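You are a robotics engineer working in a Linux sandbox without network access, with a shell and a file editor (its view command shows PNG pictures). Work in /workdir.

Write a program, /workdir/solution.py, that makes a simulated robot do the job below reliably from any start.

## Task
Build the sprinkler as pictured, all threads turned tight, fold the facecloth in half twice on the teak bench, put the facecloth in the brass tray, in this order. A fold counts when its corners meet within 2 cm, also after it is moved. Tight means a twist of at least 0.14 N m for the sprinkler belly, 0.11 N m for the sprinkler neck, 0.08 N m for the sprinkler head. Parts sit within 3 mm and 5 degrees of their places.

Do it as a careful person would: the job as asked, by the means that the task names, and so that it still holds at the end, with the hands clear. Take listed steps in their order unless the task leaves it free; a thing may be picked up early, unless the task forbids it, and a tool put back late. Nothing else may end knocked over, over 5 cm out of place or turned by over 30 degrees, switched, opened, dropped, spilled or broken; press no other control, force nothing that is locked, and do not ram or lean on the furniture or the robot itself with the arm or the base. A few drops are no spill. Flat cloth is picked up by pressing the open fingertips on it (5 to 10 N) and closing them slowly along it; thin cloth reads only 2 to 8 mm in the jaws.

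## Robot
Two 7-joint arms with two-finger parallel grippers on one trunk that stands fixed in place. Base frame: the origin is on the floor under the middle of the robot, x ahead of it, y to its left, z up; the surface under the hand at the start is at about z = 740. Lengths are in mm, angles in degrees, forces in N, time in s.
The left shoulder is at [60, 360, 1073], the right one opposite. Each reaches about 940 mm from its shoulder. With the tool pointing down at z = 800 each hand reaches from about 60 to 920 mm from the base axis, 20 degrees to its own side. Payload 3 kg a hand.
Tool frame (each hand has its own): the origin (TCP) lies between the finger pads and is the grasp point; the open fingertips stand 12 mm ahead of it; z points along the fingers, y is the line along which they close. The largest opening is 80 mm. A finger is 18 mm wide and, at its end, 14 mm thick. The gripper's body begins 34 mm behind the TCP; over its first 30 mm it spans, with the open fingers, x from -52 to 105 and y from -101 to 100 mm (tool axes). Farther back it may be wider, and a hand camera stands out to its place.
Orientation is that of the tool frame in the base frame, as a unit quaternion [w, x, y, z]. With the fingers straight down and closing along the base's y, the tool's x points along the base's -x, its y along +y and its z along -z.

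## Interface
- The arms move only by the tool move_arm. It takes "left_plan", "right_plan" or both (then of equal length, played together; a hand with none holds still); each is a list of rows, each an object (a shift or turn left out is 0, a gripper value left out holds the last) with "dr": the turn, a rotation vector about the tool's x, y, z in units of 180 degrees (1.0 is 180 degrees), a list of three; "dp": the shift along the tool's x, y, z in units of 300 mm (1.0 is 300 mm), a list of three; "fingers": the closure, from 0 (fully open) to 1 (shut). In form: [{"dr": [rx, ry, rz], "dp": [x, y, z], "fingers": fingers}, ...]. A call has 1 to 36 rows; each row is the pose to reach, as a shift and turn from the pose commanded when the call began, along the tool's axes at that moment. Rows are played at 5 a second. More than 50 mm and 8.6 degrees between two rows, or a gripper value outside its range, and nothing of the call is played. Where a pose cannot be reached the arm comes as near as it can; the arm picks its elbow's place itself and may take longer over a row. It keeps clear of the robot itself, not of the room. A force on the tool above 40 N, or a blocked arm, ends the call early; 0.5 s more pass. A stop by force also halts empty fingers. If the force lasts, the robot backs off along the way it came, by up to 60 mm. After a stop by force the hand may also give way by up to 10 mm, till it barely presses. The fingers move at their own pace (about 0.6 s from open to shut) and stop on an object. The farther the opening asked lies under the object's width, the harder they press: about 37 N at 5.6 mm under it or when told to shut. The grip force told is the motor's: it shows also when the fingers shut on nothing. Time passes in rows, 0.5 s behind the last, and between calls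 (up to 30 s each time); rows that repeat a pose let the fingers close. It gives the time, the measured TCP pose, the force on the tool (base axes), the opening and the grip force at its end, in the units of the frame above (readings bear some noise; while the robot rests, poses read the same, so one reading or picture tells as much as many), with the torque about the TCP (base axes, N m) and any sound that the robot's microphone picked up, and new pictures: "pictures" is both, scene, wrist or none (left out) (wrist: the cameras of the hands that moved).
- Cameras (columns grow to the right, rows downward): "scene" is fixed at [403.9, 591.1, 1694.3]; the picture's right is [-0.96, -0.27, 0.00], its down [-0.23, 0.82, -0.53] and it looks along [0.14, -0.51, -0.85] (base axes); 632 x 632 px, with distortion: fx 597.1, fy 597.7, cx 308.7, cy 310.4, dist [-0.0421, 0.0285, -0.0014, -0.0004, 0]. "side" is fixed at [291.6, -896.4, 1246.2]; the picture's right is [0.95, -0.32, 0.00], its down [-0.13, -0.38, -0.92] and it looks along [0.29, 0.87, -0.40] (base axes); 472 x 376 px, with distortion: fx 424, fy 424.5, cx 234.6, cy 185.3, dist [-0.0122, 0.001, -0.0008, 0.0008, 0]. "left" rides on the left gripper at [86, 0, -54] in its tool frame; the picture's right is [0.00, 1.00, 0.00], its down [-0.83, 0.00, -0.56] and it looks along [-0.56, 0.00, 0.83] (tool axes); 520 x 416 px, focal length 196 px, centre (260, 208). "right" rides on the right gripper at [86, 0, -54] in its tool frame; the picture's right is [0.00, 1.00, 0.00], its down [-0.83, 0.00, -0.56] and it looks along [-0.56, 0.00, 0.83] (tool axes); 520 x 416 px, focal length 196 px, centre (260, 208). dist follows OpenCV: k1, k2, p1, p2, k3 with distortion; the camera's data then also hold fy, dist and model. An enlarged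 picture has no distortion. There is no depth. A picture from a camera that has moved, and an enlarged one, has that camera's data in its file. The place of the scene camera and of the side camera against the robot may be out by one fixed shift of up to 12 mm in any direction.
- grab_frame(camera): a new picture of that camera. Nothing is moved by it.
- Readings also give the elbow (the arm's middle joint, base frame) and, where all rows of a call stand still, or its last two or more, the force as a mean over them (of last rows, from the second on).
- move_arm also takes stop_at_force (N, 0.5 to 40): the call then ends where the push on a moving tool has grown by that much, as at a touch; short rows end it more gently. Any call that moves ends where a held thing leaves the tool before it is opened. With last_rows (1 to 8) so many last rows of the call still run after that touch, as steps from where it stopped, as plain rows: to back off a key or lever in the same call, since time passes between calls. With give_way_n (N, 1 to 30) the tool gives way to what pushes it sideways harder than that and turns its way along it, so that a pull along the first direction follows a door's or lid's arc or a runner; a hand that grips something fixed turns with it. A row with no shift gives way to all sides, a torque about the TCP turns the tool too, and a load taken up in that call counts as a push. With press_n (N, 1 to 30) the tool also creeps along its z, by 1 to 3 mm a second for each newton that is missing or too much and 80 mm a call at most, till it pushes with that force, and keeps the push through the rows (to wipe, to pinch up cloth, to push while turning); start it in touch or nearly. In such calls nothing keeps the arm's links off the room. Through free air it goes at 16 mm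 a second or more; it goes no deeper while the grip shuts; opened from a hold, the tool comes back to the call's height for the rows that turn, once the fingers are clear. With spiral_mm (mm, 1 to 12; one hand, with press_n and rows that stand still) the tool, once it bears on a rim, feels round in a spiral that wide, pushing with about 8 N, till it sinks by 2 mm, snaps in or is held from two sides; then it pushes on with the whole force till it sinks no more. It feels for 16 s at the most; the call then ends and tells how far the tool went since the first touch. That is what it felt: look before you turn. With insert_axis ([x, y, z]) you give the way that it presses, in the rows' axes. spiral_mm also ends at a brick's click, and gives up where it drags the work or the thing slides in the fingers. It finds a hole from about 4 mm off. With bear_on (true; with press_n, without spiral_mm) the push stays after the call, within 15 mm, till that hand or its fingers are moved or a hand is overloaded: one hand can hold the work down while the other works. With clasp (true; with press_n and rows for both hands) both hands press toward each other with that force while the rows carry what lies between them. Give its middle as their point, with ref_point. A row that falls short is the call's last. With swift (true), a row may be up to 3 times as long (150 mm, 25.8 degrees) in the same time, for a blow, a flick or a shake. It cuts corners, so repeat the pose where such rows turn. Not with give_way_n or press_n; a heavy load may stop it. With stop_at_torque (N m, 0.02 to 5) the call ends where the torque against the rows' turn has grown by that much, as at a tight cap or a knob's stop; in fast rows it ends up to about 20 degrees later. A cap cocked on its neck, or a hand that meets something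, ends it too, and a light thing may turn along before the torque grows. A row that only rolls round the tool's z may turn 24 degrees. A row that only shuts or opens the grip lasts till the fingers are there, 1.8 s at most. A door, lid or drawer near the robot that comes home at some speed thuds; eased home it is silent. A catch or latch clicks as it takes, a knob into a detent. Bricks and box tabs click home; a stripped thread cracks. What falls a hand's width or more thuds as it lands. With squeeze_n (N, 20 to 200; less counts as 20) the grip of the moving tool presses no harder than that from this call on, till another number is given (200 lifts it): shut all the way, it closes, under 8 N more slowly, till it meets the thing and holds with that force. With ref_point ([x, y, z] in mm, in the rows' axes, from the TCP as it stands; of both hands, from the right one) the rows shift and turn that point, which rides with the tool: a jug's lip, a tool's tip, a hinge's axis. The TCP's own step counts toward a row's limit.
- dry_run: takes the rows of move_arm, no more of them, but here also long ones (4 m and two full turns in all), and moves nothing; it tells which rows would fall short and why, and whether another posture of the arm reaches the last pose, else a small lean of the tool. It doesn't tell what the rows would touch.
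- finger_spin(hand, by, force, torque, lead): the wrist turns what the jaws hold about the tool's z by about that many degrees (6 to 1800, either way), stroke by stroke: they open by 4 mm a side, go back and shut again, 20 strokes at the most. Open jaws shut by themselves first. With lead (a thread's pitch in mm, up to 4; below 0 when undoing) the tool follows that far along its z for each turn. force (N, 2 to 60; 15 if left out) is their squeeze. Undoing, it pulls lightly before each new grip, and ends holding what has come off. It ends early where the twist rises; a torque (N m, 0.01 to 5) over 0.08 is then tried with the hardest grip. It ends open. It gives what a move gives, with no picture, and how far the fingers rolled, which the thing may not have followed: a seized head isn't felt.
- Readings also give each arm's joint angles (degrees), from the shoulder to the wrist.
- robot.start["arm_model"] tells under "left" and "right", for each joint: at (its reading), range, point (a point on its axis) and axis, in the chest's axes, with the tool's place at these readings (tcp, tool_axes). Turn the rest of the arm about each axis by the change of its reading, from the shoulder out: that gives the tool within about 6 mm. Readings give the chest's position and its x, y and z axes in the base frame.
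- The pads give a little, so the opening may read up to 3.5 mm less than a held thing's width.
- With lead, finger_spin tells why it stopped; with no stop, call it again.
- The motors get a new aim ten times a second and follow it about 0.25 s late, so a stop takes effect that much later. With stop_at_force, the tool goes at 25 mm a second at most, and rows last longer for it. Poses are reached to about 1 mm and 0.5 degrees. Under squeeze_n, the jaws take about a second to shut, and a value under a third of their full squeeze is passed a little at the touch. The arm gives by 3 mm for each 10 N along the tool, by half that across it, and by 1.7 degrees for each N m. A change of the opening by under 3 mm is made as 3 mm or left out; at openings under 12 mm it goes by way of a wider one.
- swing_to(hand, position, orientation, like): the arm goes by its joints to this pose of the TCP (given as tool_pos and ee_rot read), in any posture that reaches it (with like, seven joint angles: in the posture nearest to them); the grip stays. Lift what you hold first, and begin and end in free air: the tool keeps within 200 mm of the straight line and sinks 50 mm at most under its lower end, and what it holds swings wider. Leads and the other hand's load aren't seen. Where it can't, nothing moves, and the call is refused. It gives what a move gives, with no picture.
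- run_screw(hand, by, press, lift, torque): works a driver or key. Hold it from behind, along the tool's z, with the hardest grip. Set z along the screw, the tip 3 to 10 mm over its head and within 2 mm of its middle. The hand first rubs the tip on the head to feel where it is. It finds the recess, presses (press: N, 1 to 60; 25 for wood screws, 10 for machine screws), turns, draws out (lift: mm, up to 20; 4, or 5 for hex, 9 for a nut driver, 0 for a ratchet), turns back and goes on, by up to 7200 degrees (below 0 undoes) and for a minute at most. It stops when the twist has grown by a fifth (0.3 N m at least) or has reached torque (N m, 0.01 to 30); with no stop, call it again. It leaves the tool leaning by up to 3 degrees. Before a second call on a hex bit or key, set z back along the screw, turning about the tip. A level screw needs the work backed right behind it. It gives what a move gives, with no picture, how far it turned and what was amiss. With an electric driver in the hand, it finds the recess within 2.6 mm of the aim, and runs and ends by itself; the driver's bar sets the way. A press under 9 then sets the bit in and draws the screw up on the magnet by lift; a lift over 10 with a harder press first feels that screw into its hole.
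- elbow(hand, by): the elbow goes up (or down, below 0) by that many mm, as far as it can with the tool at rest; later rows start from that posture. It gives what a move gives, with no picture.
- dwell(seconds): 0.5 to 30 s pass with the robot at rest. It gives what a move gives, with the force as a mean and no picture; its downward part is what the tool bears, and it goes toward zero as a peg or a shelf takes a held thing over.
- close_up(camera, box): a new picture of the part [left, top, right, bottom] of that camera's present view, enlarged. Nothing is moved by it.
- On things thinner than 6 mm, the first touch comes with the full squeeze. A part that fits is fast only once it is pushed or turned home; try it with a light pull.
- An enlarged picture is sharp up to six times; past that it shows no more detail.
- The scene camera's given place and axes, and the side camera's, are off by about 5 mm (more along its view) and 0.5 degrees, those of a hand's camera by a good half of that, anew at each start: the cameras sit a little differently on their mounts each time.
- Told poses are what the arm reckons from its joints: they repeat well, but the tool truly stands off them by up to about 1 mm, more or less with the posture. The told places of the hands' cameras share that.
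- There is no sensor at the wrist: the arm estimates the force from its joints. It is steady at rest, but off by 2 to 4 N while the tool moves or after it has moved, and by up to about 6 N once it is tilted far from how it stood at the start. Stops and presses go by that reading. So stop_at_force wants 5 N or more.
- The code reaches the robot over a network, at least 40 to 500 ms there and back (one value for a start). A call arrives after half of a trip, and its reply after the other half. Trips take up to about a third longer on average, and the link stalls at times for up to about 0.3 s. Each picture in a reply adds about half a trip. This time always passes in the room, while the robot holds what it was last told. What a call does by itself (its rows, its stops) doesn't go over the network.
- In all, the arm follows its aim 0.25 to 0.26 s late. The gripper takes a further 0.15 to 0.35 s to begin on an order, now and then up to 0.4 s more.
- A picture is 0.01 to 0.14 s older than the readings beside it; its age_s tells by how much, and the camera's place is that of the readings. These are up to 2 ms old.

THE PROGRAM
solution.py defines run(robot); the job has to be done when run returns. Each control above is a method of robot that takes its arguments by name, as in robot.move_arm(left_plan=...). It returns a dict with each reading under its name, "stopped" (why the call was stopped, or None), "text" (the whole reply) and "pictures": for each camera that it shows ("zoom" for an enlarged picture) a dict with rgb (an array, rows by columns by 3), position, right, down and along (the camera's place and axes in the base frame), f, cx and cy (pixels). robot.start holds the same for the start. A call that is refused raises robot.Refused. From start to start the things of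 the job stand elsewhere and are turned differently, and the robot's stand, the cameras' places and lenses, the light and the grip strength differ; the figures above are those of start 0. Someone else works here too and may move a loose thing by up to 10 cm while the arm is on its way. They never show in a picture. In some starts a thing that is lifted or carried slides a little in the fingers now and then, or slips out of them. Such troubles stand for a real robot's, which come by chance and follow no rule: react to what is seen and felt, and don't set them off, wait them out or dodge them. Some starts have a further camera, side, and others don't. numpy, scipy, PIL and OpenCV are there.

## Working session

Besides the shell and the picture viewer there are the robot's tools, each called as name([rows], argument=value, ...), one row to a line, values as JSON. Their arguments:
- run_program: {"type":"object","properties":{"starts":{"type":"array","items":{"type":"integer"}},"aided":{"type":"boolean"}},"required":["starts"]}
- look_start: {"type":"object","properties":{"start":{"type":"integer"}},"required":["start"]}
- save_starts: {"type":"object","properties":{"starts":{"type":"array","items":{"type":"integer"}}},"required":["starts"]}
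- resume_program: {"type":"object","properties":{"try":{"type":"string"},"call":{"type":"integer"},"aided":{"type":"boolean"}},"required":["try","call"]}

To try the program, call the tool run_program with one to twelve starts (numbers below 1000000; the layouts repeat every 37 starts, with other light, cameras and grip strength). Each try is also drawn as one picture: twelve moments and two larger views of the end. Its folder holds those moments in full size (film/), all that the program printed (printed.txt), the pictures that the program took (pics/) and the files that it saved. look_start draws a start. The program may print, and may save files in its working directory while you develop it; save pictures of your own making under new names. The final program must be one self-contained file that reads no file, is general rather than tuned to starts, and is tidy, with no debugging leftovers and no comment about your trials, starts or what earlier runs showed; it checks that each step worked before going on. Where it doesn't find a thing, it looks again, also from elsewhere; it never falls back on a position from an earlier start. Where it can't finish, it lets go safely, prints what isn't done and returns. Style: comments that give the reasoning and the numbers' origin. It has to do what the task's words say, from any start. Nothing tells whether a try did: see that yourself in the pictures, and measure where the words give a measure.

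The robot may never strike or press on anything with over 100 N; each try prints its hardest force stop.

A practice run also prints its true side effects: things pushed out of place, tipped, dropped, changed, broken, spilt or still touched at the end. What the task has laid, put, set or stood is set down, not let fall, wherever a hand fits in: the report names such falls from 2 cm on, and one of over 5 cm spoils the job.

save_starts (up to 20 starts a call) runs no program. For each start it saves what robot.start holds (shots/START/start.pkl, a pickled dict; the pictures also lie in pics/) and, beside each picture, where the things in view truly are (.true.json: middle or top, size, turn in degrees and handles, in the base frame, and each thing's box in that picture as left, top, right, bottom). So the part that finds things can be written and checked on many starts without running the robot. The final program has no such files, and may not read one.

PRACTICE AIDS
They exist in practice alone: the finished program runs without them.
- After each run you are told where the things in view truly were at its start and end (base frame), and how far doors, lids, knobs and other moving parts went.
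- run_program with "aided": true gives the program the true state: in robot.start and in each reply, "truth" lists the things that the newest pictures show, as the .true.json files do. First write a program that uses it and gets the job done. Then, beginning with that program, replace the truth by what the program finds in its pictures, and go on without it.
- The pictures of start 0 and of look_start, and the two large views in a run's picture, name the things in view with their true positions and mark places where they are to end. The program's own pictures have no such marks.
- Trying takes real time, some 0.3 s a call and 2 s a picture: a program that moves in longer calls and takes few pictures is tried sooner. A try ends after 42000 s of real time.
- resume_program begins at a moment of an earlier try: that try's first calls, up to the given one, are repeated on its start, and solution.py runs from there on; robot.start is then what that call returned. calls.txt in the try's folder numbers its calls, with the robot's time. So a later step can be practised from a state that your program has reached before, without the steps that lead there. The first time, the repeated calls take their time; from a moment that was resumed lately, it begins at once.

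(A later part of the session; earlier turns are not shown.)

```bash
cd /workdir && cat src/45_search.py src/50_room.py src/55_scout.py src/60_plan.py
```

```text
# ---------------------------------------------------------------- finding the parts
def oddness(view, layout):
    """1 where a pixel is unlike the board or bench behind it, -1 where like it, 0 where unsure."""
    pixels = np.dstack(np.meshgrid(*(np.arange(n, dtype=np.float32) for n in view.free.shape[::-1])))
    ground = view.on_level(pixels, BENCH)
    off_board = layout.board.outside(view.on_level(pixels, BOARD_TOP))
    known = ((view.free > 0) & (ground[..., 0] > layout.front + 3) & (ground[..., 1] < layout.wall - 5)
             & (layout.tray.outside(view.on_level(pixels, TRAY_RIM - 8)) > 8)
             & (layout.leaflet.local(ground)[..., 0] < -layout.leaflet.half[0] - 3))
    teak = commonest(view.hue[known & (off_board > 8)][::7], TEAK_HUE)
    board = commonest(view.hue[known & (off_board < -8)][::7], teak + BOARD_HUE)
    # Along the board's edge the ground may be any blend of the two.
    blend = np.clip((view.hue - teak) @ (board - teak) / norm(board - teak) ** 2, 0, 1)
    blend = np.where(np.abs(off_board + 2) < 7, blend, off_board < 0)
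    unlike = norm(view.hue - teak - blend[..., None] * (board - teak)) / 0.1
    # Steel mirrors the ground's hue, but it glints, and its brightness changes every way, where
    # the grain and the board's edges run straight along one of the board's axes.
    scale = view.scale(view.on_level(np.array(view.free.shape[::-1]) / 2, BENCH))
    changes = [sample(view.light, view.project(ground + way)) - sample(view.light, view.project(ground - way))
               for way in layout.board.axes]
    busy = np.minimum(*(cv2.GaussianBlur(np.abs(change), (0, 0), 1.2 * scale) for change in changes))
    coarse = cv2.resize(view.light, None, fx=0.25 / scale, fy=0.25 / scale, interpolation=cv2.INTER_AREA)
    glint = view.light - cv2.resize(ndimage.median_filter(coarse, 13), view.light.shape[::-1])
    unlike = np.hypot(unlike, np.maximum(busy / 0.08, glint / 0.35))
    return np.float32(known * np.tanh(unlike ** 2 - 1))


class Search:
    """Looks for the parts in a set of pictures taken from different sides."""

    def __init__(self, views, layout):
        self.views, self.layout = [copy.copy(view) for view in views], layout
        self.odd = [oddness(view, layout) for view in views]

    def explain(self, part):
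        """What a part that was found covers is no sign of another."""
        for view, odd in zip(self.views, self.odd):
            cover = part.paint(np.zeros(odd.shape, np.uint8), view.project)
            rim = int(np.clip(2 * view.scale(part.centre), 1, 20))
            cover = cv2.dilate(cover, np.ones((3, 3), np.uint8), iterations=rim) > 0
            odd[cover], view.free = 0, np.uint8(view.free * ~cover)

    def score(self, points):
        """The mean oddness where the pictures show these clouds of points."""
        return np.mean([sample(odd, view.project(points)).mean(-1)
                        for view, odd in zip(self.views, self.odd)], axis=0)

    def guesses(self, shape, centre, reach, count):
        """The likeliest places, each with the tilts and headings that the shape could lie at there."""
        chart = Chart(centre - reach, centre + reach, np.clip(shape.reach / 8, 2.5, 4.5))
        spots = np.vstack([chart.points(z).reshape(-1, 3) for z in (BENCH, BOARD_TOP)])
        off_board = self.layout.board.outside(spots)
        spots = spots[np.where(spots[:, 2] == BENCH, off_board > -8, off_board < 8)]
        # Only places whose middle could be inside the part are worth the full trial.
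        waist = np.array([[0, 0.7 * shape.lining[:, 1].min()]])
        core = np.maximum(*(self.score(spots[:, None] + Part(shape, UP * z).rings(waist, 8)[0])
                            for z in (shape.height / 2, shape.radius)))
        spots = spots[core >= min(core.max() - 0.2, max(core.max() - 0.7, 0.1))]
        poses = [[Part(shape, UP * shape.centre_height(axis), axis) for axis in
                  unit(np.sin(tilt) * np.array([heading(a) for a in range(0, 360, 20)])
                       + np.cos(tilt) * UP)[:18 if np.sin(tilt) > 0.01 else 1]]
                 for tilt in np.radians(shape.rests)]
        scores = [np.array([self.score(spots[:, None] + pose.skin()) for pose in tilted])
                  for tilted in poses]
        best = np.vstack(scores).max(0)
        for _ in range(count):
            place = spots[best.argmax()]
            near = norm((spots - place)[:, :2]) < max(shape.reach / 3, 8)
            for tilted, table in zip(poses, scores):
                for pose, row in zip(tilted, np.where(near, table, -1)):
                    if row.max() > best.max() - 0.2:
                        yield Part(shape, spots[row.argmax()] + pose.centre, pose.axis)
            best[norm((spots - place)[:, :2]) < shape.reach * 1.3] = -1
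            if best.max() < 0.1:
                return

    def refine(self, guess):
        """The part fitted from a guess, and how sure the fit is, from 0 to 1."""
        standing = min(guess.tilt, 180 - guess.tilt) < 0.1
        windows = (7, 5, 4, 3, 2, 1.5, 1, 0.7)[0 if guess.shape.reach > 30 else 2:]
        part = align(self.views, guess, (4, 4, 3, 0.5 if standing else 10), windows)
        filled = max(self.score(part.skin()), 0.05)
        return part, edge_support(self.views, part) * filled ** 0.25

    def neighbours(self, part):
        """A lying part slid, swung and turned end for end: where a fit may have gone astray."""
        along = heading(bearing(part.axis))
        slide = part.shape.reach / 7
        for k in (-2, -1, 1, 2):
            yield Part(part.shape, part.centre + k * slide * along, part.axis)
        for k, swing in itertools.product((-1, 0, 1), (-9, 9, 180)):
            axis = Rotation.from_euler('z', swing, degrees=True).apply(part.axis)
            yield Part(part.shape, part.centre + k * slide * along, axis)

    def find(self, shapes, centre, reach, count=1, known=()):
        """The best fit of any of these shapes within reach of a place, and its sureness."""
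        guesses = [guess for shape in shapes for guess in self.guesses(shape, centre, reach, count)]
        self.fits = [self.refine(guess) for guess in [*guesses, *known]]
        best = max(self.fits, key=lambda fit: fit[1])
        while best[0].tilt > 6:
            fits = [self.refine(guess) for guess in self.neighbours(best[0])]
            self.fits += fits
            better = max(fits, key=lambda fit: fit[1])
            if better[1] < best[1] + 0.01:
                break
            best = better
        return best


# ---------------------------------------------------------------- keeping clear
SHOULDER = {'left': np.array([60.0, 360.0, 1073.0]), 'right': np.array([60.0, -360.0, 1073.0])}
WRIST_BACK = 207.0  # from the TCP to the wrist's joint, by the arm's model
WOUND_UP, UNWOUND = 95.0, -150.0  # yaws, counted from the arm's heading, short of joint 7's ends


def arm_heading(hand, point):
    return bearing(point[:3] - SHOULDER[hand])


def in_reach(hand, pose):
    """A quick rule, drawn from dry runs, for the poses that an arm takes without changing posture."""
    wrist = backed(pose, WRIST_BACK)[:3]
    return (290 < norm(wrist - SHOULDER[hand]) < 725
            and UNWOUND - 8 < pose[3] - arm_heading(hand, wrist) < WOUND_UP + 8)


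def block_gap(pose, opening, points):
    """The least distance from the hand to these points."""
    blocks = hand_blocks(opening)
    local = ((points - pose[:3]) @ axes_of(pose))[:, None]
    local = local[norm(local[:, 0] - [0, 0, -50]) < 165]
    return norm(np.maximum(np.maximum(blocks[:, 0] - local, local - blocks[:, 1]), 0)).min(initial=40)


def block_corners(pose, opening):
    blocks = hand_blocks(opening)
    corners = blocks[:, list(itertools.product((0, 1), repeat=3)), [0, 1, 2]].reshape(-1, 3)
    return pose[:3] + corners @ axes_of(pose).T


Stance = namedtuple('Stance', 'hand pose joints')
Route = namedtuple('Route', 'ways end')


def stance(arms, hand):
    return Stance(hand, arms.pose(hand), arms.joints(hand))


class Room:
    """The things on the bench, for the hands and the arms to keep clear of."""

    def __init__(self, layout, chains):
        self.layout, self.chains = layout, chains
        self.solids = layout.solids()
        self.parts = {}  # by name; the foot stands for all that is built on it

    def others(self, name):
        return [part for key, part in self.parts.items() if key != name]

    def obstacles(self, but=None):
        return np.vstack([self.solids] + [part.surface() for part in self.others(but)])

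    def ball_gap(self, centres, radii, points):
        """The least distance from these balls to the points, the wall and the ground."""
        gaps = [spatial.distance.cdist(centres, points).min(1), self.layout.wall - centres[:, 1],
                centres[:, 2] - self.layout.floor(centres)]
        return (np.min(gaps, axis=0) - radii).min()

    def gap(self, pose, opening, points, load=None):
        """The hand's least distance to the points and the wall; below 0 if it is too low."""
        corners = block_corners(pose, opening)
        if (corners[:, 2] < self.layout.floor(corners) + 1).any():
            return -1.0
        gaps = [block_gap(pose, opening, points), self.layout.wall - 10 - corners[:, 1].max()]
        if load:
            gaps.append(self.ball_gap(load.centre[None], load.shape.reach, points))
        return min(gaps)

    def lets_in(self, hand, pose, opening, points, margin):
        """Whether the hand can come to this pose both from above and along its fingers."""
        way = [pose, *(backed(pose, d) for d in (20, 45, 70)),
               *(shifted(start, UP * d) for start in (pose, backed(pose, 60)) for d in (30, 70, 120))]
        return all(in_reach(hand, stage) for stage in way[:4]) and all(
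            self.gap(stage, opening, points) >= margin for stage in way)

    def trace(self, start, ways, points):
        """The stance after these waypoints, if the joints get there and the links stay clear."""
        chain = self.chains[start.hand]
        postures = chain.track(start.joints, steps_through([start.pose, *ways], turn=12))
        # An arm that is nearer than 15 mm to something already may at least move away.
        margin = min(15, self.ball_gap(*chain.balls(start.joints), points) - 3)
        if postures and all(self.ball_gap(*chain.balls(q), points) > margin for q in postures[::-1]):
            return Stance(start.hand, ways[-1], postures[-1])
        return None

    def route(self, start, goal, opening, load=None):
        """The lowest way up, across and down to a pose that is clear, or None."""
        points = self.obstacles(load and load.shape.name)

        def crossings():
            for z in start.pose[2] + np.arange(0, 330, 30):
                first, last = at_height(start.pose, z), at_height(goal, max(z, goal[2]))
                upright = [np.r_[pose[:4], 0, 0] for pose in (first, last)]
                for ways in ([first, last], [first, *upright, last]):
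                    if all(self.gap(pose, opening, points, load and load.carried(start.pose, pose)) > 18
                           for pose in steps_through(ways, stride=25, turn=12)):
                        yield ways

        for ways in itertools.islice(crossings(), 5):
            end = self.trace(start, [*ways, goal], points)
            if end:
                return Route(ways, end)
        return None


LOOSE_TOP = BOARD_TOP + NECK.height + 30  # under this the TCP may meet a thing that was moved


def travel(arms, room, hand, goal, opening=None, load=None):
    """Takes the hand up, across and down to a pose."""
    route = room.route(stance(arms, hand), goal, max(arms.width(hand), opening or 0), load)
    if not route:
        raise Mishap('there was no clear way')
    first, *ways = route.ways
    if first[2] > arms.pose(hand)[2] + 1:
        arms.move(hand, first)
    arms.move(hand, *ways, at_height(goal, np.clip(LOOSE_TOP, goal[2], ways[-1][2])), opening=opening)
    if arms.pose(hand)[2] > goal[2] + 2 and arms.feel(hand, goal):
        raise Mishap('something was in the way')


# ---------------------------------------------------------------- looking at the sprinkler
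OVERVIEW = pose_at((430, 280, 1090), pitch=15)  # shows the bench from the tray to the wall
# From the board's middle: x, y and the pitch at which the fingers hide none of the parts.
SURVEY = ((-15, -140, 15), (-100, 0, 5), (-15, 140, 15), (-60, 280, 10))
# Yaw from the arm's heading, pitch and distance. Seen from opposite sides, a camera's errors
# cancel; to measure those errors takes two distances as well.
STUDY = ((85, -10, 130), (-30, -10, 130), (-145, -10, 130))
CALIBRATION = ((90, 0, 120), (10, 0, 220), (-70, 0, 120), (-145, 0, 190))
SURE = 0.3  # fitted parts score 0.4 to 0.7, and fits to the wrong thing under 0.25


class Scout:
    """Finds the sprinkler's parts with the left hand's camera and keeps the room up to date."""

    def __init__(self, arms, eyes):
        self.arms, self.eyes = arms, eyes
        self.room = None
        self.calibrated = False

    def survey(self, built, started, attempt):
        """Looks the bench over for the foot, with the parts that are on it, and the loose parts."""
        aside = heading(137 * attempt) * min(25 * attempt, 50)  # each time from other places
        now = self.arms.pose('left')
        self.arms.move('left', at_height(now, max(now[2], 1060)))
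        self.arms.move('left', shifted(OVERVIEW, aside), opening=WIDE_OPEN)
        self.arms.raise_elbow('left')
        whole = self.eyes.whole('left')
        board = Layout([whole]).board
        # The parts start on the board or just beside it. Later they may be anywhere up to the wall.
        area = Oblong(board.centre + [-20, 90 * bool(attempt), 0], 0, (480, 700) if attempt else (420, 420))
        views = []
        for x, y, pitch in SURVEY[:4 if attempt else 3]:
            spot = np.maximum(board.centre + [x, y, 0] + aside, [350, 0, 1040])
            self.arms.move('left', pose_at(spot, pitch=pitch))
            views.append(self.eyes.closer('left', area.corners(), tiles=2))
        if not self.calibrated:
            self.find_parts([whole, *views], area, [[FOOT]])
            self.calibrate()
            for view in (whole, *views):
                view.remount(self.eyes.mount['left'])
        loose = [step.shape for step in STEPS[built + started:]]
        # A small shape fits inside a large thing, so the large ones are found first.
        self.find_parts([whole, *views], area, [[STACKS[built + started]]] + [
            [shape] for shape in loose if shape.reach > 30] + [[s for s in loose if s.reach <= 30]])

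    def find_parts(self, views, area, groups):
        self.room = Room(Layout(views), self.arms.chain)
        search = Search(views[1:], self.room.layout)
        log('  layout', self.room.layout.front - SPY.truth['bench']['top'][0], self.room.layout.wall - SPY.truth['bench']['top'][1]) if 'bench' in SPY.truth else 0
        for shapes in groups:
            while shapes:
                part, sure = search.find(shapes, area.centre, np.r_[area.half + 30, 0], count=2)
                log('  found', part, sure)
                if sure < 0.25:
                    break
                self.room.parts[part.shape.name] = part
                search.explain(part)
                shapes = [shape for shape in shapes if shape is not part.shape]
        if 'foot' not in self.room.parts:
            raise Mishap('the foot was not seen')

    def viewpoint(self, part, yaw, pitch, distance):
        """The pose nearest to the one asked for that is free and points the fingers at the part."""
        points = self.room.obstacles()
        choices = itertools.product(range(-60, 61, 20), (0, 15, 30, 45), (0, 40, 80, 130, 190))
        for turn, lean, more in sorted(choices, key=lambda c: abs(c[0]) + c[1] + c[2] / 3):
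            pose = pose_at(part.centre, arm_heading('left', part.centre) + yaw + turn, pitch + lean)
            pose = backed(pose, distance + more)
            if (in_reach('left', pose) and self.room.gap(pose, WIDE_OPEN, points) > 25
                    and self.room.route(stance(self.arms, 'left'), pose, WIDE_OPEN)):
                return pose
        raise Mishap(f'there was no place to see the {part.shape.name} from')

    def look_round(self, part, looks):
        """Enlarged pictures of a part from several sides."""
        wound = self.arms.pose('left')[3] - arm_heading('left', part.centre)
        views = []
        for look in looks[::1 if abs(looks[0][0] - wound) < abs(looks[-1][0] - wound) else -1]:
            travel(self.arms, self.room, 'left', self.viewpoint(part, *look), WIDE_OPEN)
            self.arms.raise_elbow('left')
            views.append(self.eyes.closer('left', part.envelope(18)))
        return views

    def calibrate(self):
        """Measures how the camera sits on the hand, with the foot on the board as the mark."""
        foot = self.room.parts['foot']
        # The other parts are not known yet, so the hand keeps over the tallest.
        views = self.look_round(foot, CALIBRATION)
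        mount = np.zeros(6)
        foot = align(views, stack_at(foot.centre, 0), (6, 6, 0, 0), (12, 8, 6, 4, 3, 2, 1.5, 1, 0.7, 0.7), mount)
        log('  mount', mount[:3], np.degrees(mount[3:]), foot, edge_support(views, foot))
        if min(edge_support([view], foot) for view in views) < 0.45:
            raise Mishap('the foot did not stay put while it was looked at')
        self.eyes.mount['left'], self.calibrated = mount, True

    def study(self, name):
        """Looks closely at a loose part and returns it as it now lies."""
        if name not in self.room.parts:
            raise Mishap(f'the {name} was not seen')
        part = self.room.parts[name]
        search = Search(self.look_round(part, STUDY), self.room.layout)
        for other in self.room.others(name):
            search.explain(other)
        part, sure = search.find([part.shape], part.centre, np.array([18, 18, 0]), known=[part])
        log('  study', part, sure, 'turned', max([f[1] for f in search.fits if f[0].axis @ part.axis < 0.9] + [0]))
        if sure < SURE:
            raise Mishap(f'the {name} was not where it had been')
        self.room.parts[name] = part
        return part

    def locate_stack(self, views, count):
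        """The foot with so many parts on it, as these pictures show it."""
        before = stack_at(self.room.parts['foot'].centre, count)
        stack = align(views, before, (8, 8, 0.5, 0), windows=(12, 9, 6, 4, 3, 2, 1.5, 1, 0.7))
        log('  stack', stack, stack.centre - before.centre, [edge_support([v], stack) for v in views])
        if min(edge_support([view], stack) for view in views) < 0.3:
            raise Mishap('the foot was not where it had been')
        return stack

    def inspect(self, built):
        """Looks at the next step's seat. Returns its part, or None if that is not there."""
        step = STEPS[built]
        whole = stack_at(self.room.parts['foot'].centre, built + 1)
        views = self.look_round(whole, STUDY)
        stack = self.locate_stack(views, built)
        self.room.parts['foot'] = stack_at(stack.centre, built + 1)
        seated = stack.at(step.seat + step.shape.height / 2)
        fits = [align(views, Part(step.shape, seated + UP * rise), (1, 1, 2, 3), windows=(3, 2, 1.5, 1, 0.7))
                for rise in (0, 4, 8)]
        part = max(fits, key=lambda fit: edge_support(views, fit))
        log('  inspect', part, edge_support(views, part), part.centre - seated)
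        return part if edge_support(views, part) > 0.3 else None


# ---------------------------------------------------------------- planning grips
Grip = namedtuple('Grip', 'pose width opening')
JAW_PLAY = (14.0, 7.0)  # how much wider than a part the jaws come down round it: wished for, least
MARGINS = (12.0, 5.0, 1.5)  # gaps to other things, likewise


def hover_over(part, pose):
    """Where the hand stops for a last look before a grip, and where it turns in along its fingers."""
    depth = ((pose[:3] - part.surface()) @ axes_of(pose)[:, 2]).max()
    hover = backed(pose, max(depth + 25, 45))
    return shifted(hover, UP * 30), hover


def approach(arms, room, part, grip):
    """The left arm's stance at a grip, or None if it cannot get there."""
    lookout, hover = hover_over(part, grip.pose)
    route = room.route(stance(arms, 'left'), lookout, WIDE_OPEN)
    end = route and room.trace(route.end, [hover, grip.pose], room.obstacles())
    return end if end and arms.reaches('left', *route.ways, hover, grip.pose) else None


def top_grip(part, step, yaw):
    height, width = step.top_grip
    return Grip(pose_at(part.at(height), yaw), width, width + JAW_PLAY[0])


def plan_top_grip(arms, room, part, step):
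    """The grip that takes an upright part from straight above, or None."""
    points = room.obstacles(part.shape.name)
    yaws = arm_heading('left', part.centre) + np.arange(UNWOUND, WOUND_UP, 7)
    for margin in MARGINS:
        for yaw in sorted(yaws, key=lambda yaw: abs(yaw - arms.pose('left')[3])):
            grip = top_grip(part, step, yaw)
            if (room.lets_in('left', grip.pose, grip.opening, points, margin)
                    and approach(arms, room, part, grip)):
                return grip
    return None


def clearance(part, pose, opening):
    """How far the hand is over the level that the part would rest on."""
    bottom = part.centre[2] - part.shape.centre_height(part.axis)
    return block_corners(pose, opening)[:, 2].min() - bottom


def grips(part, heights, yaws, pitches):
    """The side grips that neither the part nor the ground is in the way of, each with a cost.

    The part may be a little aside of the pads' middle, or ahead of it, toward the tips.
    """
    surface = part.surface()
    for height, yaw, pitch, aside, ahead in itertools.product(
            heights, yaws, pitches, (-6, 0, 6), (0, 4, 7, 9)):
        pose = pose_at(part.at(height), yaw, pitch)
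        pose[:3] -= axes_of(pose) @ [aside, 0, ahead]
        x, y, z = ((surface - pose[:3]) @ axes_of(pose)).T
        width = 2 * np.abs(y[(np.abs(x) < 10) & (np.abs(z) < 13)]).max(initial=0)
        grip = Grip(pose, width, width + JAW_PLAY[0])
        room_below = clearance(part, pose, grip.opening)
        if (grip.opening <= WIDE_OPEN and room_below > 1 and in_reach('left', pose)
                and block_gap(pose, grip.opening, surface) > 1.5):
            yield grip, 0.3 * abs(aside) + 0.06 * ahead ** 2 - min(room_below, 5)


def cheapest_first(entries):
    return [entry[1:] for entry in sorted(entries, key=lambda entry: entry[0])]


def tippings(part, step):
    """Side grips, each with the pitch that tips the part toward upright; the most useful first.

    The hand's body allows 75 to 100 degrees of pitch just over the bench. A part let go within
    15 degrees of upright rocks onto its bottom; one that is tipped too far for that is laid on
    its side first, and one that stands on its head is at least tipped till it topples.
    """
    goals = [(0, 0), (8, 4), (15, 10)]  # tilt and cost
    goals += [(76, 28), (85, 30), (92, 34), (100, 40)] * int(part.tilt > 105)
    goals += [(112, 48), (125, 56)] * int(part.tilt > 165)
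    on_end = min(part.tilt, 180 - part.tilt) < 8
    yaws = np.arange(-180, 120, 25) if on_end else bearing(part.axis) + np.arange(-360, 361, 180)
    found = []
    for grip, cost in grips(part, step.side_grips, yaws, range(-44, 66, 4)):
        yaw, pitch = grip.pose[3:5]
        for goal, more in goals:
            then = pitch + np.sign(part.axis @ heading(yaw)) * (goal - part.tilt)
            tipped = np.r_[grip.pose[:4], then, 0]
            if goal < part.tilt and -60 <= then <= 70:
                room_below = clearance(part.carried(grip.pose, tipped), tipped, grip.opening)
                if room_below > 1.5:
                    more += 0.05 * max(abs(pitch), abs(then)) - min(room_below, 5)
                    found.append((cost + more, grip, then))
    return cheapest_first(found)


def carryings(part):
    """Grips from any side that just carry a hemmed-in part; those square to its axis first."""
    yaws = wrap(bearing(part.axis) + np.arange(0, 360, 15))
    return cheapest_first(
        (cost + 0.1 * abs(grip.pose[4]) + 0.5 * grip.width, grip, grip.pose[4])
        for grip, cost in grips(part, [part.shape.height / 2], yaws, range(-42, 57, 7)))


def open_spots(room, part):
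    """Level places to set a part down at, the most open first."""
    layout = room.layout
    spots = Chart((layout.front + 90, layout.board.centre[1] - 100),
                  (layout.board.centre[0] + 160, layout.wall - 170), 35).points(BENCH).reshape(-1, 3)
    spots = spots[(np.abs(layout.board.outside(spots)) > part.shape.reach + 20)
                  & (layout.tray.outside(spots) > 60)]
    spots[:, 2] = layout.floor(spots)
    taken = np.array([other.centre for other in room.others(part.shape.name)])
    free = norm((spots[:, None] - taken)[..., :2]).min(1)
    stretch = np.abs(norm(spots - SHOULDER['left']) - 560)  # at 560 mm the wrist is freest
    merit = np.minimum(free, 190) - 0.3 * stretch + 0.3 * np.minimum(spots[:, 0] - layout.front, 200)
    return spots[free > 100][np.argsort(-merit[free > 100])]


def plan_set_down(room, start, part, grip, pitch):
    """A pose at this pitch that sets the part in the hand down in the open, or None."""
    points = room.obstacles(part.shape.name)
    tries = 0
    for spot, turn in itertools.product(open_spots(room, part)[:24:2], (-90, 90, -60, 60, -120, 0)):
        pose = pose_at(spot, arm_heading('left', spot) + turn, pitch)
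        carried = part.carried(grip.pose, pose)
        pose[:3] += spot + UP * part.shape.centre_height(carried.axis) - carried.centre
        if room.lets_in('left', pose, grip.opening, points, MARGINS[0]):
            route = room.route(start, shifted(pose, UP * 20), grip.width, part)
            if route and room.trace(route.end, [pose, backed(pose, 55)], points):
                return pose
            tries += 1
            if tries > 10:
                break
    return None


def plan_move(arms, room, part, choices):
    """The first of these grips and pitches that there is room for, with a pose to set down from."""
    points = room.obstacles(part.shape.name)
    failed = []
    for play, (grip, pitch) in itertools.product(JAW_PLAY, choices):
        grip = grip._replace(opening=grip.width + play)
        # Where the arm cannot make a grip, it cannot make one a few degrees from it either.
        angles = np.r_[grip.pose[3:5], pitch]
        if (any(np.abs(angles - other).max() < 7 for other in failed)
                or not room.lets_in('left', grip.pose, grip.opening, points, MARGINS[-1])):
            continue
        start = approach(arms, room, part, grip)
        place = plan_set_down(room, start, part, grip, pitch) if start else None
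        if place is not None:
            return grip, place
        failed.append(angles)
    return None
```

```bash
cd /workdir && cat src/65_build.py dev.py e5.py tools/env.py tools/plantest.py tools/lg.sh
```

```text
# ---------------------------------------------------------------- building the sprinkler
STROKE = WOUND_UP - UNWOUND - 5
# The foot is loose on the board. A light push keeps it still while a thread runs in. It then
# slips round at about 0.013 N m for each newton, so the push sets the twist and also limits it.
LIGHT_PUSH, FIRM_PUSHES = 7, (13, 17, 21, 24, 24)
# A part finds its seat from about 1.2 mm off, so these aims leave no gap between them.
NUDGES = [np.zeros(3)] + [heading(angle) * reach for reach, count in ((1.4, 6), (2.8, 12))
                          for angle in np.arange(count) * 360 / count]


class Builder:
    """Builds the sprinkler on its foot with the left hand."""

    def __init__(self, arms, eyes):
        self.arms, self.eyes = arms, eyes
        self.scout = Scout(arms, eyes)
        self.built = 0  # steps that are done
        self.started = False  # whether the next step's part has got onto its seat
        self.held = None  # the part in the hand as it lay when it was taken, and the grip

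    @property
    def room(self):
        return self.scout.room

    def build(self):
        """Returns whether the sprinkler is complete."""
        for attempt in range(4):
            try:
                self.free_the_hand()
                self.scout.survey(self.built, self.started, attempt)
                while self.built < len(STEPS):
                    self.add(STEPS[self.built])
                return True
            except Mishap as mishap:
                print(f'Sprinkler: {mishap}.')
        return False

    def add(self, step):
        if self.started:
            part = self.on_its_seat(step)
            self.take(part, top_grip(part, step, arm_heading('left', part.centre) + WOUND_UP))
        else:
            self.take(*self.ready(step))
            self.insert(step)
        if step.thread:
            self.screw(step)
        else:
            self.arms.roll('left', 20, press_n=LIGHT_PUSH)  # a little turn lets it slip home
        self.let_go()
        part = self.on_its_seat(step)
        if abs(part.at(0)[2] - BOARD_TOP - step.seat) > 2.5 or part.tilt > 4:
            raise Mishap(f'the {step.shape.name} is not home')
        self.built, self.started = self.built + 1, False

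    def on_its_seat(self, step):
        part = self.scout.inspect(self.built)
        if part is None:
            self.started = False
            raise Mishap(f'the {step.shape.name} is not on its seat')
        return part

    def ready(self, step):
        """Gets a part to stand upright where it can be taken from above. Returns it and that grip."""
        arms, name = self.arms, step.shape.name
        for _ in range(7):
            part = self.scout.study(name)
            grip = plan_top_grip(arms, self.room, part, step) if part.tilt < 6 else None
            if grip:
                return part, grip
            plan = (part.tilt >= 6 and plan_move(arms, self.room, part, tippings(part, step))
                    or plan_move(arms, self.room, part, carryings(part)))
            loose = [other for other in self.room.others(name) if other.shape.name != 'foot']
            if not plan and loose:  # clear the nearest neighbour away
                nearest = min(loose, key=lambda other: norm(other.surface() - part.centre).min())
                part = self.scout.study(nearest.shape.name)
                plan = plan_move(arms, self.room, part, carryings(part))
            if not plan:
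                raise Mishap(f'there was no way to take the {name}')
            log('  move', plan)
            self.take(part, plan[0])
            self.set_down(plan[1])
        raise Mishap(f'the {name} would not stand up')

    def take(self, part, grip):
        """Grips a part, if it is still where it was seen."""
        arms, name, pose = self.arms, part.shape.name, grip.pose
        lookout, hover = hover_over(part, pose)
        travel(arms, self.room, 'left', lookout, WIDE_OPEN)
        view = self.eyes.closer('left', part.envelope(8))
        again = align([view], part, (1, 1, 0.5, 1), windows=(1.5, 1, 0.7))
        log('  check', name, again.centre - part.centre, edge_support([view], again))
        if edge_support([view], again) < 0.3 or norm(again.centre - part.centre) > 2.5:
            raise Mishap(f'the {name} has moved')
        arms.grip(['left'], grip.opening)
        if arms.feel('left', hover, pose) and norm((arms.pose('left') - pose)[:3]) > 2.5:
            raise Mishap(f'the hand touched something on its way to the {name}')
        arms.grip(['left'], 0)
        self.held = (part, grip._replace(pose=arms.pose('left')))
        log('  took', name, arms.width('left'), grip.width, (arms.pose('left') - pose))
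        self.check_hold()

    def check_hold(self):
        part, grip = self.held
        # A part gripped askew, or at a flange, may go over onto a narrower piece.
        if not grip.width / 2 < self.arms.width('left') < grip.width + 5:
            raise Mishap(f'the {part.shape.name} is not properly in the hand')

    def load(self):
        part, grip = self.held
        return part.carried(grip.pose, self.arms.pose('left'))

    def set_down(self, place):
        arms = self.arms
        travel(arms, self.room, 'left', shifted(place, UP * 20), load=self.load())
        self.check_hold()
        arms.feel('left', shifted(place, -UP * 3), stride=2)
        log('  set down', arms.pose('left') - place, arms.width('left'))
        arms.move('left', shifted(arms.pose('left'), UP * 1.0))
        part = self.load()
        self.room.parts[part.shape.name] = part
        self.let_go()

    def let_go(self):
        """Takes the push off, opens the jaws just enough, and draws them back off the part."""
        arms = self.arms
        arms.ease('left')
        if self.held:
            arms.grip(['left'], max(self.held[1].opening, arms.width('left') + JAW_PLAY[-1]))
        self.held = None
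        pose = arms.pose('left')
        arms.move('left', backed(pose, 15), backed(pose, 55), stride=15)

    def free_the_hand(self):
        """After a mishap: sets down what is still held, and backs off."""
        arms = self.arms
        if self.held and not self.started and arms.width('left') > 4:
            grip = Grip(arms.pose('left'), arms.width('left'), arms.width('left') + JAW_PLAY[0])
            self.held = (self.load(), grip)
            place = plan_set_down(self.room, stance(arms, 'left'), *self.held, grip.pose[4])
            if place is None:
                raise Mishap('there was no room to set the part down')
            self.set_down(place)
        elif self.room and arms.pose('left')[2] < 1000:
            self.let_go()

    def foot_of_load(self, step):
        """Where the bottom of the upright part in the hand is, counted from the TCP."""
        pose = self.arms.pose('left')
        fingers = axes_of(pose)[:, 2]
        meant = Part(step.shape, pose[:3] + fingers * (step.top_grip[0] - step.shape.height / 2), -fingers)
        view = self.eyes.closer('left', meant.envelope(8))
        part = align([view], meant, (0.7, 0.7, 3, 2), windows=(4, 3, 2, 1.5, 1, 0.7))
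        log('  in hand', part.at(0) - meant.at(0), part.tilt, edge_support([view], part))
        if part.tilt > 4 or norm((part.centre - meant.centre)[:2]) > 3:
            raise Mishap(f'the {step.shape.name} has slipped askew in the hand')
        return part.at(0) - pose[:3]

    def insert(self, step):
        """Carries the held part over the stack and lowers it onto its seat."""
        arms, room, name = self.arms, self.room, step.shape.name
        stack = room.parts['foot']
        over = stack.at(stack.shape.height + step.top_grip[0] + 22)
        yaw = arm_heading('left', over) + WOUND_UP
        travel(arms, room, 'left', pose_at(over, yaw - 180), load=self.load())
        views = [self.eyes.closer('left', stack.envelope(10))]
        arms.move('left', pose_at(over, yaw))
        views.append(self.eyes.closer('left', stack.envelope(10)))
        self.check_hold()
        stack = self.scout.locate_stack(views, self.built)
        offset = self.foot_of_load(step)
        rise = step.thread.pitch * step.thread.turns if step.thread else 0.0
        seat = pose_at(stack.at(step.seat + rise) - offset, yaw)
        clear = stack.at(stack.shape.height + 5)[2] - offset[2]
        for nudge in NUDGES:
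            arms.settle('left', at_height(shifted(seat, nudge), clear))
            arms.feel('left', shifted(seat, nudge - UP * 4), stride=2)
            log('  inserted', name, nudge[:2], arms.pose('left') - seat, arms.reply['left_contact_force'])
            if arms.pose('left')[2] < seat[2] + 2.5:
                break
            arms.move('left', at_height(arms.pose('left'), clear))
        else:
            raise Mishap(f'the {name} did not go in')
        arms.ease('left')
        self.started = True
        del room.parts[name]
        room.parts['foot'] = stack_at(stack.centre, self.built + 1)

    def twist(self, **options):
        """Turns on in short steps and returns the mean torque, whose error changes with each move."""
        readings = []
        for _ in range(6):
            self.arms.roll('left', 7, **options)
            readings.append(self.arms.reply['left_ft_torque'][2])
        log('    twist', options, np.mean(readings), readings, self.arms.pose('left')[2], self.arms.width('left'))
        return np.mean(readings)

    def wind_back(self, pose, width):
        """Opens the jaws round the part and turns them back for the next stroke."""
        self.arms.ease('left')
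        self.arms.grip(['left'], width + 10)
        self.arms.roll('left', self.arms.pose('left')[3] - pose[3])
        self.arms.move('left', pose)

    def screw(self, step):
        """Turns the held part in, stroke by stroke, till it bears the twist that the task asks for."""
        arms, thread, width = self.arms, step.thread, step.top_grip[1]
        start = arms.pose('left')
        home = at_height(start, BOARD_TOP + step.seat + step.top_grip[0])
        strokes = int(np.ceil(thread.turns * 360 / STROKE))
        for stroke in range(1, strokes + 1):
            if stroke == 2:  #DEV
                arms.grip(['left'], width + 10); self.twist(); self.wind_back(start + (home - start) / strokes, width); arms.grip(['left'], 0); self.twist(press_n=13); self.wind_back(start + (home - start) / strokes, width); arms.grip(['left'], 0)  #DEV
            arms.roll('left', STROKE, press_n=LIGHT_PUSH)
            log('    stroke', arms.pose('left') - home, arms.width('left'), arms.reply['left_ft_torque'][2])
            self.wind_back(start + (home - start) * stroke / strokes, width)
            if stroke < strokes:
                arms.grip(['left'], 0)
                self.check_hold()
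        # What the torque reads with nothing in the jaws, over the same stretch of the turn.
        idle = np.mean([self.twist(), self.twist()])
        for _ in range(4):
            self.wind_back(home, width)
            arms.grip(['left'], 0)
            self.check_hold()
            for push in FIRM_PUSHES:
                if self.twist(press_n=push) - idle > thread.twist:
                    return
        raise Mishap(f'the {step.shape.name} did not come tight')


# ---- dev hooks
import builtins, pickle, time
SPY=None
def fmt(a):
    if isinstance(a,Part):
        t=SPY.truth.get(a.shape.name) if SPY else None
        e=' err%s/%d'%(fmt(a.at(SH0[a.shape.name].height/2)-t['centre']),t['tilt']) if t else ''
        return '%s%s t%.0f az%.0f%s'%(a.shape.name,fmt(a.centre.round()),a.tilt,bearing(a.axis),e)
    if isinstance(a,(np.ndarray,list,tuple)): return '['+' '.join(fmt(x) for x in a)+']'
    if isinstance(a,(float,np.floating)): return ('%.2f'%a if abs(a)<1 else '%.1f'%a).rstrip('0').rstrip('.')
    return str(a)
SH0={s.name:s for s in (FOOT,BELLY,THIMBLE,NECK,COLLAR,HEAD)}
def log(*a):
    with open('log.txt','a') as f: builtins.print('%4.0f'%(SPY.t if SPY else 0),'#%d'%(SPY.n if SPY else 0),*map(fmt,a),file=f)
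def print(*a):
    log('PRINT',*a); builtins.print(*a)
def extra(r):
    std=('time_s','left_','right_','chest','left joints','right joints','stops so far','head pan','hardest press')
    return [l[:200] for l in r['text'].split('\n') if not l.startswith(std)]
class Spy:
    def __init__(s,robot):
        global SPY; SPY=s
        s.robot=robot; s.start=robot.start; s.Refused=robot.Refused; s.truth={}; s.shots=[]; s.moves=[]; s.tag=''; s.t=0; s.n=0; s.w=80; s.note(robot.start)
    def note(s,r):
        s.t=r.get('time_s') or s.t; s.w={h:r.get(h+'_grip_width') for h in HANDS} if r.get('left_grip_width') is not None else s.w
        for t in r.get('truth') or []: s.truth[t['name'].split()[-1] if t['name']!='towel tray' else 'towel']=t
    def __getattr__(s,name):
        f=getattr(s.robot,name)
        def call(**kw):
            r=f(**kw); s.note(r); s.n+=1
            if name in('grab_frame','close_up'):
                for p in r['pictures'].values():
                    s.shots.append((s.n,{k:v for k,v in p.items() if k!='rgb'},dict(s.truth),s.w.get(kw['camera'],80)))
            elif name!='dry_run':
                s.moves.append((s.n,name,kw,{k:v for k,v in r.items() if k not in('pictures','truth')}))
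                e=[x for x in extra(r) if 'changed by as much' not in x and x.strip()]
                if e: log('   !',e)
            return r
        return call
    def dump(s): pickle.dump(s.shots,open('shots.pkl','wb')); pickle.dump(({k:v for k,v in s.start.items() if k!='pictures'},s.moves),open('moves.pkl','wb'))
def guarded(f):
    def run(robot):
        R=Spy(robot)
        try: f(R)
        except Exception:
            import traceback; log(traceback.format_exc())
        finally: R.dump()
    return run
@guarded
def run(R):
    A=Arms(R); E=Eyes(A)
    p=A.pose('right'); A.move('right',at_height(p,max(p[2],1060)),pose_at([450,-450,1060]))
    B=Builder(A,E)
    log('RESULT',B.build())
import glob
for _f in sorted(glob.glob('/workdir/src/*.py')): exec(compile(open(_f).read(),_f,'exec'))
import pickle, json, sys, time
sys.path.insert(0,'/workdir/tools')
from montage import montage
SH={s.name:s for s in (FOOT,BELLY,THIMBLE,NECK,COLLAR,HEAD)}
def shots(run,mount=None):
    out=[]
    for rec in pickle.load(open(f'/workdir/runs/{run}/shots.pkl','rb')):
        tag,p,png,T=rec[:4]
        p=dict(p,rgb=cv2.imdecode(png,1)); out.append((tag,p,T,rec[4] if len(rec)>4 else 80))
    return out
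def filepic(n):
    p=json.load(open(n+'.json')); p['rgb']=cv2.imread(n+'.png')[:,:,::-1].copy(); return p
def overlay(view,parts,S=1,crop=None,col=(255,0,255)):
    im=cv2.resize(view.rgb[:,:,::-1],None,fx=S,fy=S,interpolation=cv2.INTER_CUBIC)
    fr=cv2.resize(view.free,None,fx=S,fy=S,interpolation=cv2.INTER_NEAREST); im[fr==0]=im[fr==0]*0.6+np.array([80,0,0])
    for p in parts:
        for q in (view.project(p.edges(view.place)[0])+0.5)*S-0.5:
            if np.abs(q).max()<1e4: cv2.circle(im,tuple((q*4).round().astype(int).tolist()),4 if S>1 else 2,col,-1,cv2.LINE_AA,2)
    if crop:
        c=((view.project(parts[0].centre)+0.5)*S); r=parts[0].shape.reach*1.25*view.scale(parts[0].centre)*S
        M=np.array([[1,0,r-c[0]],[0,1,r-c[1]]])*crop/(2*r); im=cv2.warpAffine(im,M,(crop,crop),flags=cv2.INTER_AREA)
    return im
import os
exec(open('/workdir/dev.py').read().split("def log(")[0])
def log(*a): print(*map(fmt,a))
class _S: truth={}
SPY=_S()
def pics(run):
    d=glob.glob(f'/workdir/runs/{run}*')[0] if not run.startswith('/') else run; out={}
    fs=sorted([f for f in glob.glob(d+'/pics/*.png') if not os.path.basename(f).startswith('000_')],key=lambda f:int(os.path.basename(f).split('_')[0]))
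    for f,(n,p,T,w) in zip(fs,pickle.load(open(d+'/shots.pkl','rb'))): out[n]=(dict(p,rgb=cv2.imread(f)[:,:,::-1].copy()),T,w)
    return out
def mosaic(P,ns,m):
    ps=[P[n][0] for n in ns]; rgb=np.vstack([np.hstack([ps[0]['rgb'],ps[1]['rgb']]),np.hstack([ps[2]['rgb'],ps[3]['rgb']])])
    return View({**ps[0],'rgb':rgb},m,80)
def mount_of(run):
    import re
    l=[x for x in open(glob.glob(f'/workdir/runs/{run}*')[0]+'/log.txt') if 'mount' in x][-1]
    a,b=re.findall(r'\[([^\]]*)\]',l)[:2]; f=lambda s:[float(x) if x not in('-','') else 0 for x in s.split(' ')]
    return np.r_[f(a),np.radians(f(b))]

def survey_views(run,k=0):
    P=pics(run); N=list(P); m=mount_of(run); i=[j for j,n in enumerate(N) if P[n][0]['f']<200][k]
    SPY.truth=P[N[i+12]][1]
    return [View(P[N[i]][0],m,80)]+[mosaic(P,N[i+1+4*j:i+5+4*j],m) for j in range(3)]
exec(open('/workdir/tools/env.py').read())
import truth
np.set_printoptions(precision=1,suppress=True,linewidth=200)
print(STACKS[5].section+[STACKS[5].height/2,0]) if 0 else print([len(s.section) for s in STACKS],[s.height for s in STACKS],STACKS[2].section[-8:]+[STACKS[2].height/2,0])
S0=pickle.load(open('/workdir/shots/0/start.pkl','rb')); CH={h:Chain(S0,h) for h in HANDS}
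class FA:
    def __init__(s,p):
        s.p=pose_at(at_height(p.centre,p.centre[2]+150),arm_heading('left',p.centre)+[85,-145][rng.integers(2)]); s.p[:2]+=unit(s.p[:2]-[60,360])*max(0,330-norm(s.p[:2]-[60,360]))
        s.q=CH['left'].track(CH['left'].told,steps_through([pose_at(S0['left_tool_pos']),s.p]))[-1]
    def pose(s,h): return s.p
    def joints(s,h): return s.q
    def reaches(s,*a): return True
def room_of(T):
    L=Layout.__new__(Layout); b=T['sprinkler board']; t=T['brass tray']; l=T['sprinkler leaflet']; B=T['teak bench']['top']
    L.board=Oblong(b['centre'],b['yaw']+90,BOARD_SIZE); L.tray=Oblong(t['centre'],t['yaw']+90,TRAY_SIZE)
    L.leaflet=Oblong(np.array(l['centre'])-83*heading(l['yaw']+90),l['yaw']+90,(30,420)); L.front=B[0]-399; L.wall=B[1]+650
    return Room(L,CH)
NM={'foot':'sprinkler foot','belly':'sprinkler belly','thimble':'sieve thimble','neck':'sprinkler neck','collar':'petal collar','head':'sprinkler head'}
rng=np.random.default_rng(int(sys.argv[1]))
for st in range(37):
    T=truth.load(st)
    if any(v not in T for v in NM.values()) or 'sprinkler leaflet' not in T: print(st,'incomplete'); continue
    R=room_of(T)
    for n,k in NM.items():
        t=T[k]; c=np.array(t['centre']); az=t['yaw'] if n=='neck' else rng.uniform(0,360)
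        if n=='collar' and t['tilt']>5:
            loc=R.layout.board.local(c); i=np.argmax(np.abs(loc)-R.layout.board.half); az=bearing(R.layout.board.axes[i]*np.sign(loc[i]))
        R.parts[n]=Part(SH[n],c,np.sin(np.radians(t['tilt']))*heading(az)+np.cos(np.radians(t['tilt']))*UP)
    out=[]; t0=time.time()
    for k,step in enumerate(STEPS):
        n=step.shape.name; s=f'{n}{R.parts[n].tilt:.0f}'
        for it in range(5):
            p=R.parts[n]
            if p.tilt<5 and plan_top_grip(FA(p),R,p,step) is not None: break
            plan=(p.tilt>=6 and plan_move(FA(p),R,p,tippings(p,step))) or plan_move(FA(p),R,p,carryings(p))
            if not plan: s+=' FAIL'; break
            tn,pl=plan
            q=p.carried(tn.pose,pl); s+=f'>({tn.pose[4]:.0f},{pl[4]:.0f},w{tn.width:.0f}+{tn.opening-tn.width:.0f}){q.tilt:.0f}'
            rest=min(step.shape.rests,key=lambda r:abs(r-q.tilt)); ax=np.sin(np.radians(rest))*heading(bearing(q.axis))+np.cos(np.radians(rest))*UP
            R.parts[n]=Part(step.shape,at_height(q.centre,R.layout.floor(q.centre)+step.shape.centre_height(ax)),ax)
        else: s+=' LOOP'
        if s[len(n):]!='0': out.append(s)
        del R.parts[n]; R.parts['foot']=Part(STACKS[k+1],R.parts['foot'].at(STACKS[k+1].height/2))
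    if len(sys.argv)<3: print(st,' '.join(out),round(time.time()-t0))
cat runs/$1*/log.txt | sed "s/stopped in row [0-9]* (left hand)://g; s/the force on the tool changed by as much as was asked.*/TOUCH/; s/\.0\([],]\)/\1/g; s/[(']//g; s/ \[\]$//" | tr -d ',' | awk '/^   /{printf "%s",$0; next}{printf "\n%s",$0}' | cut -c1-${2:-240}; echo
```

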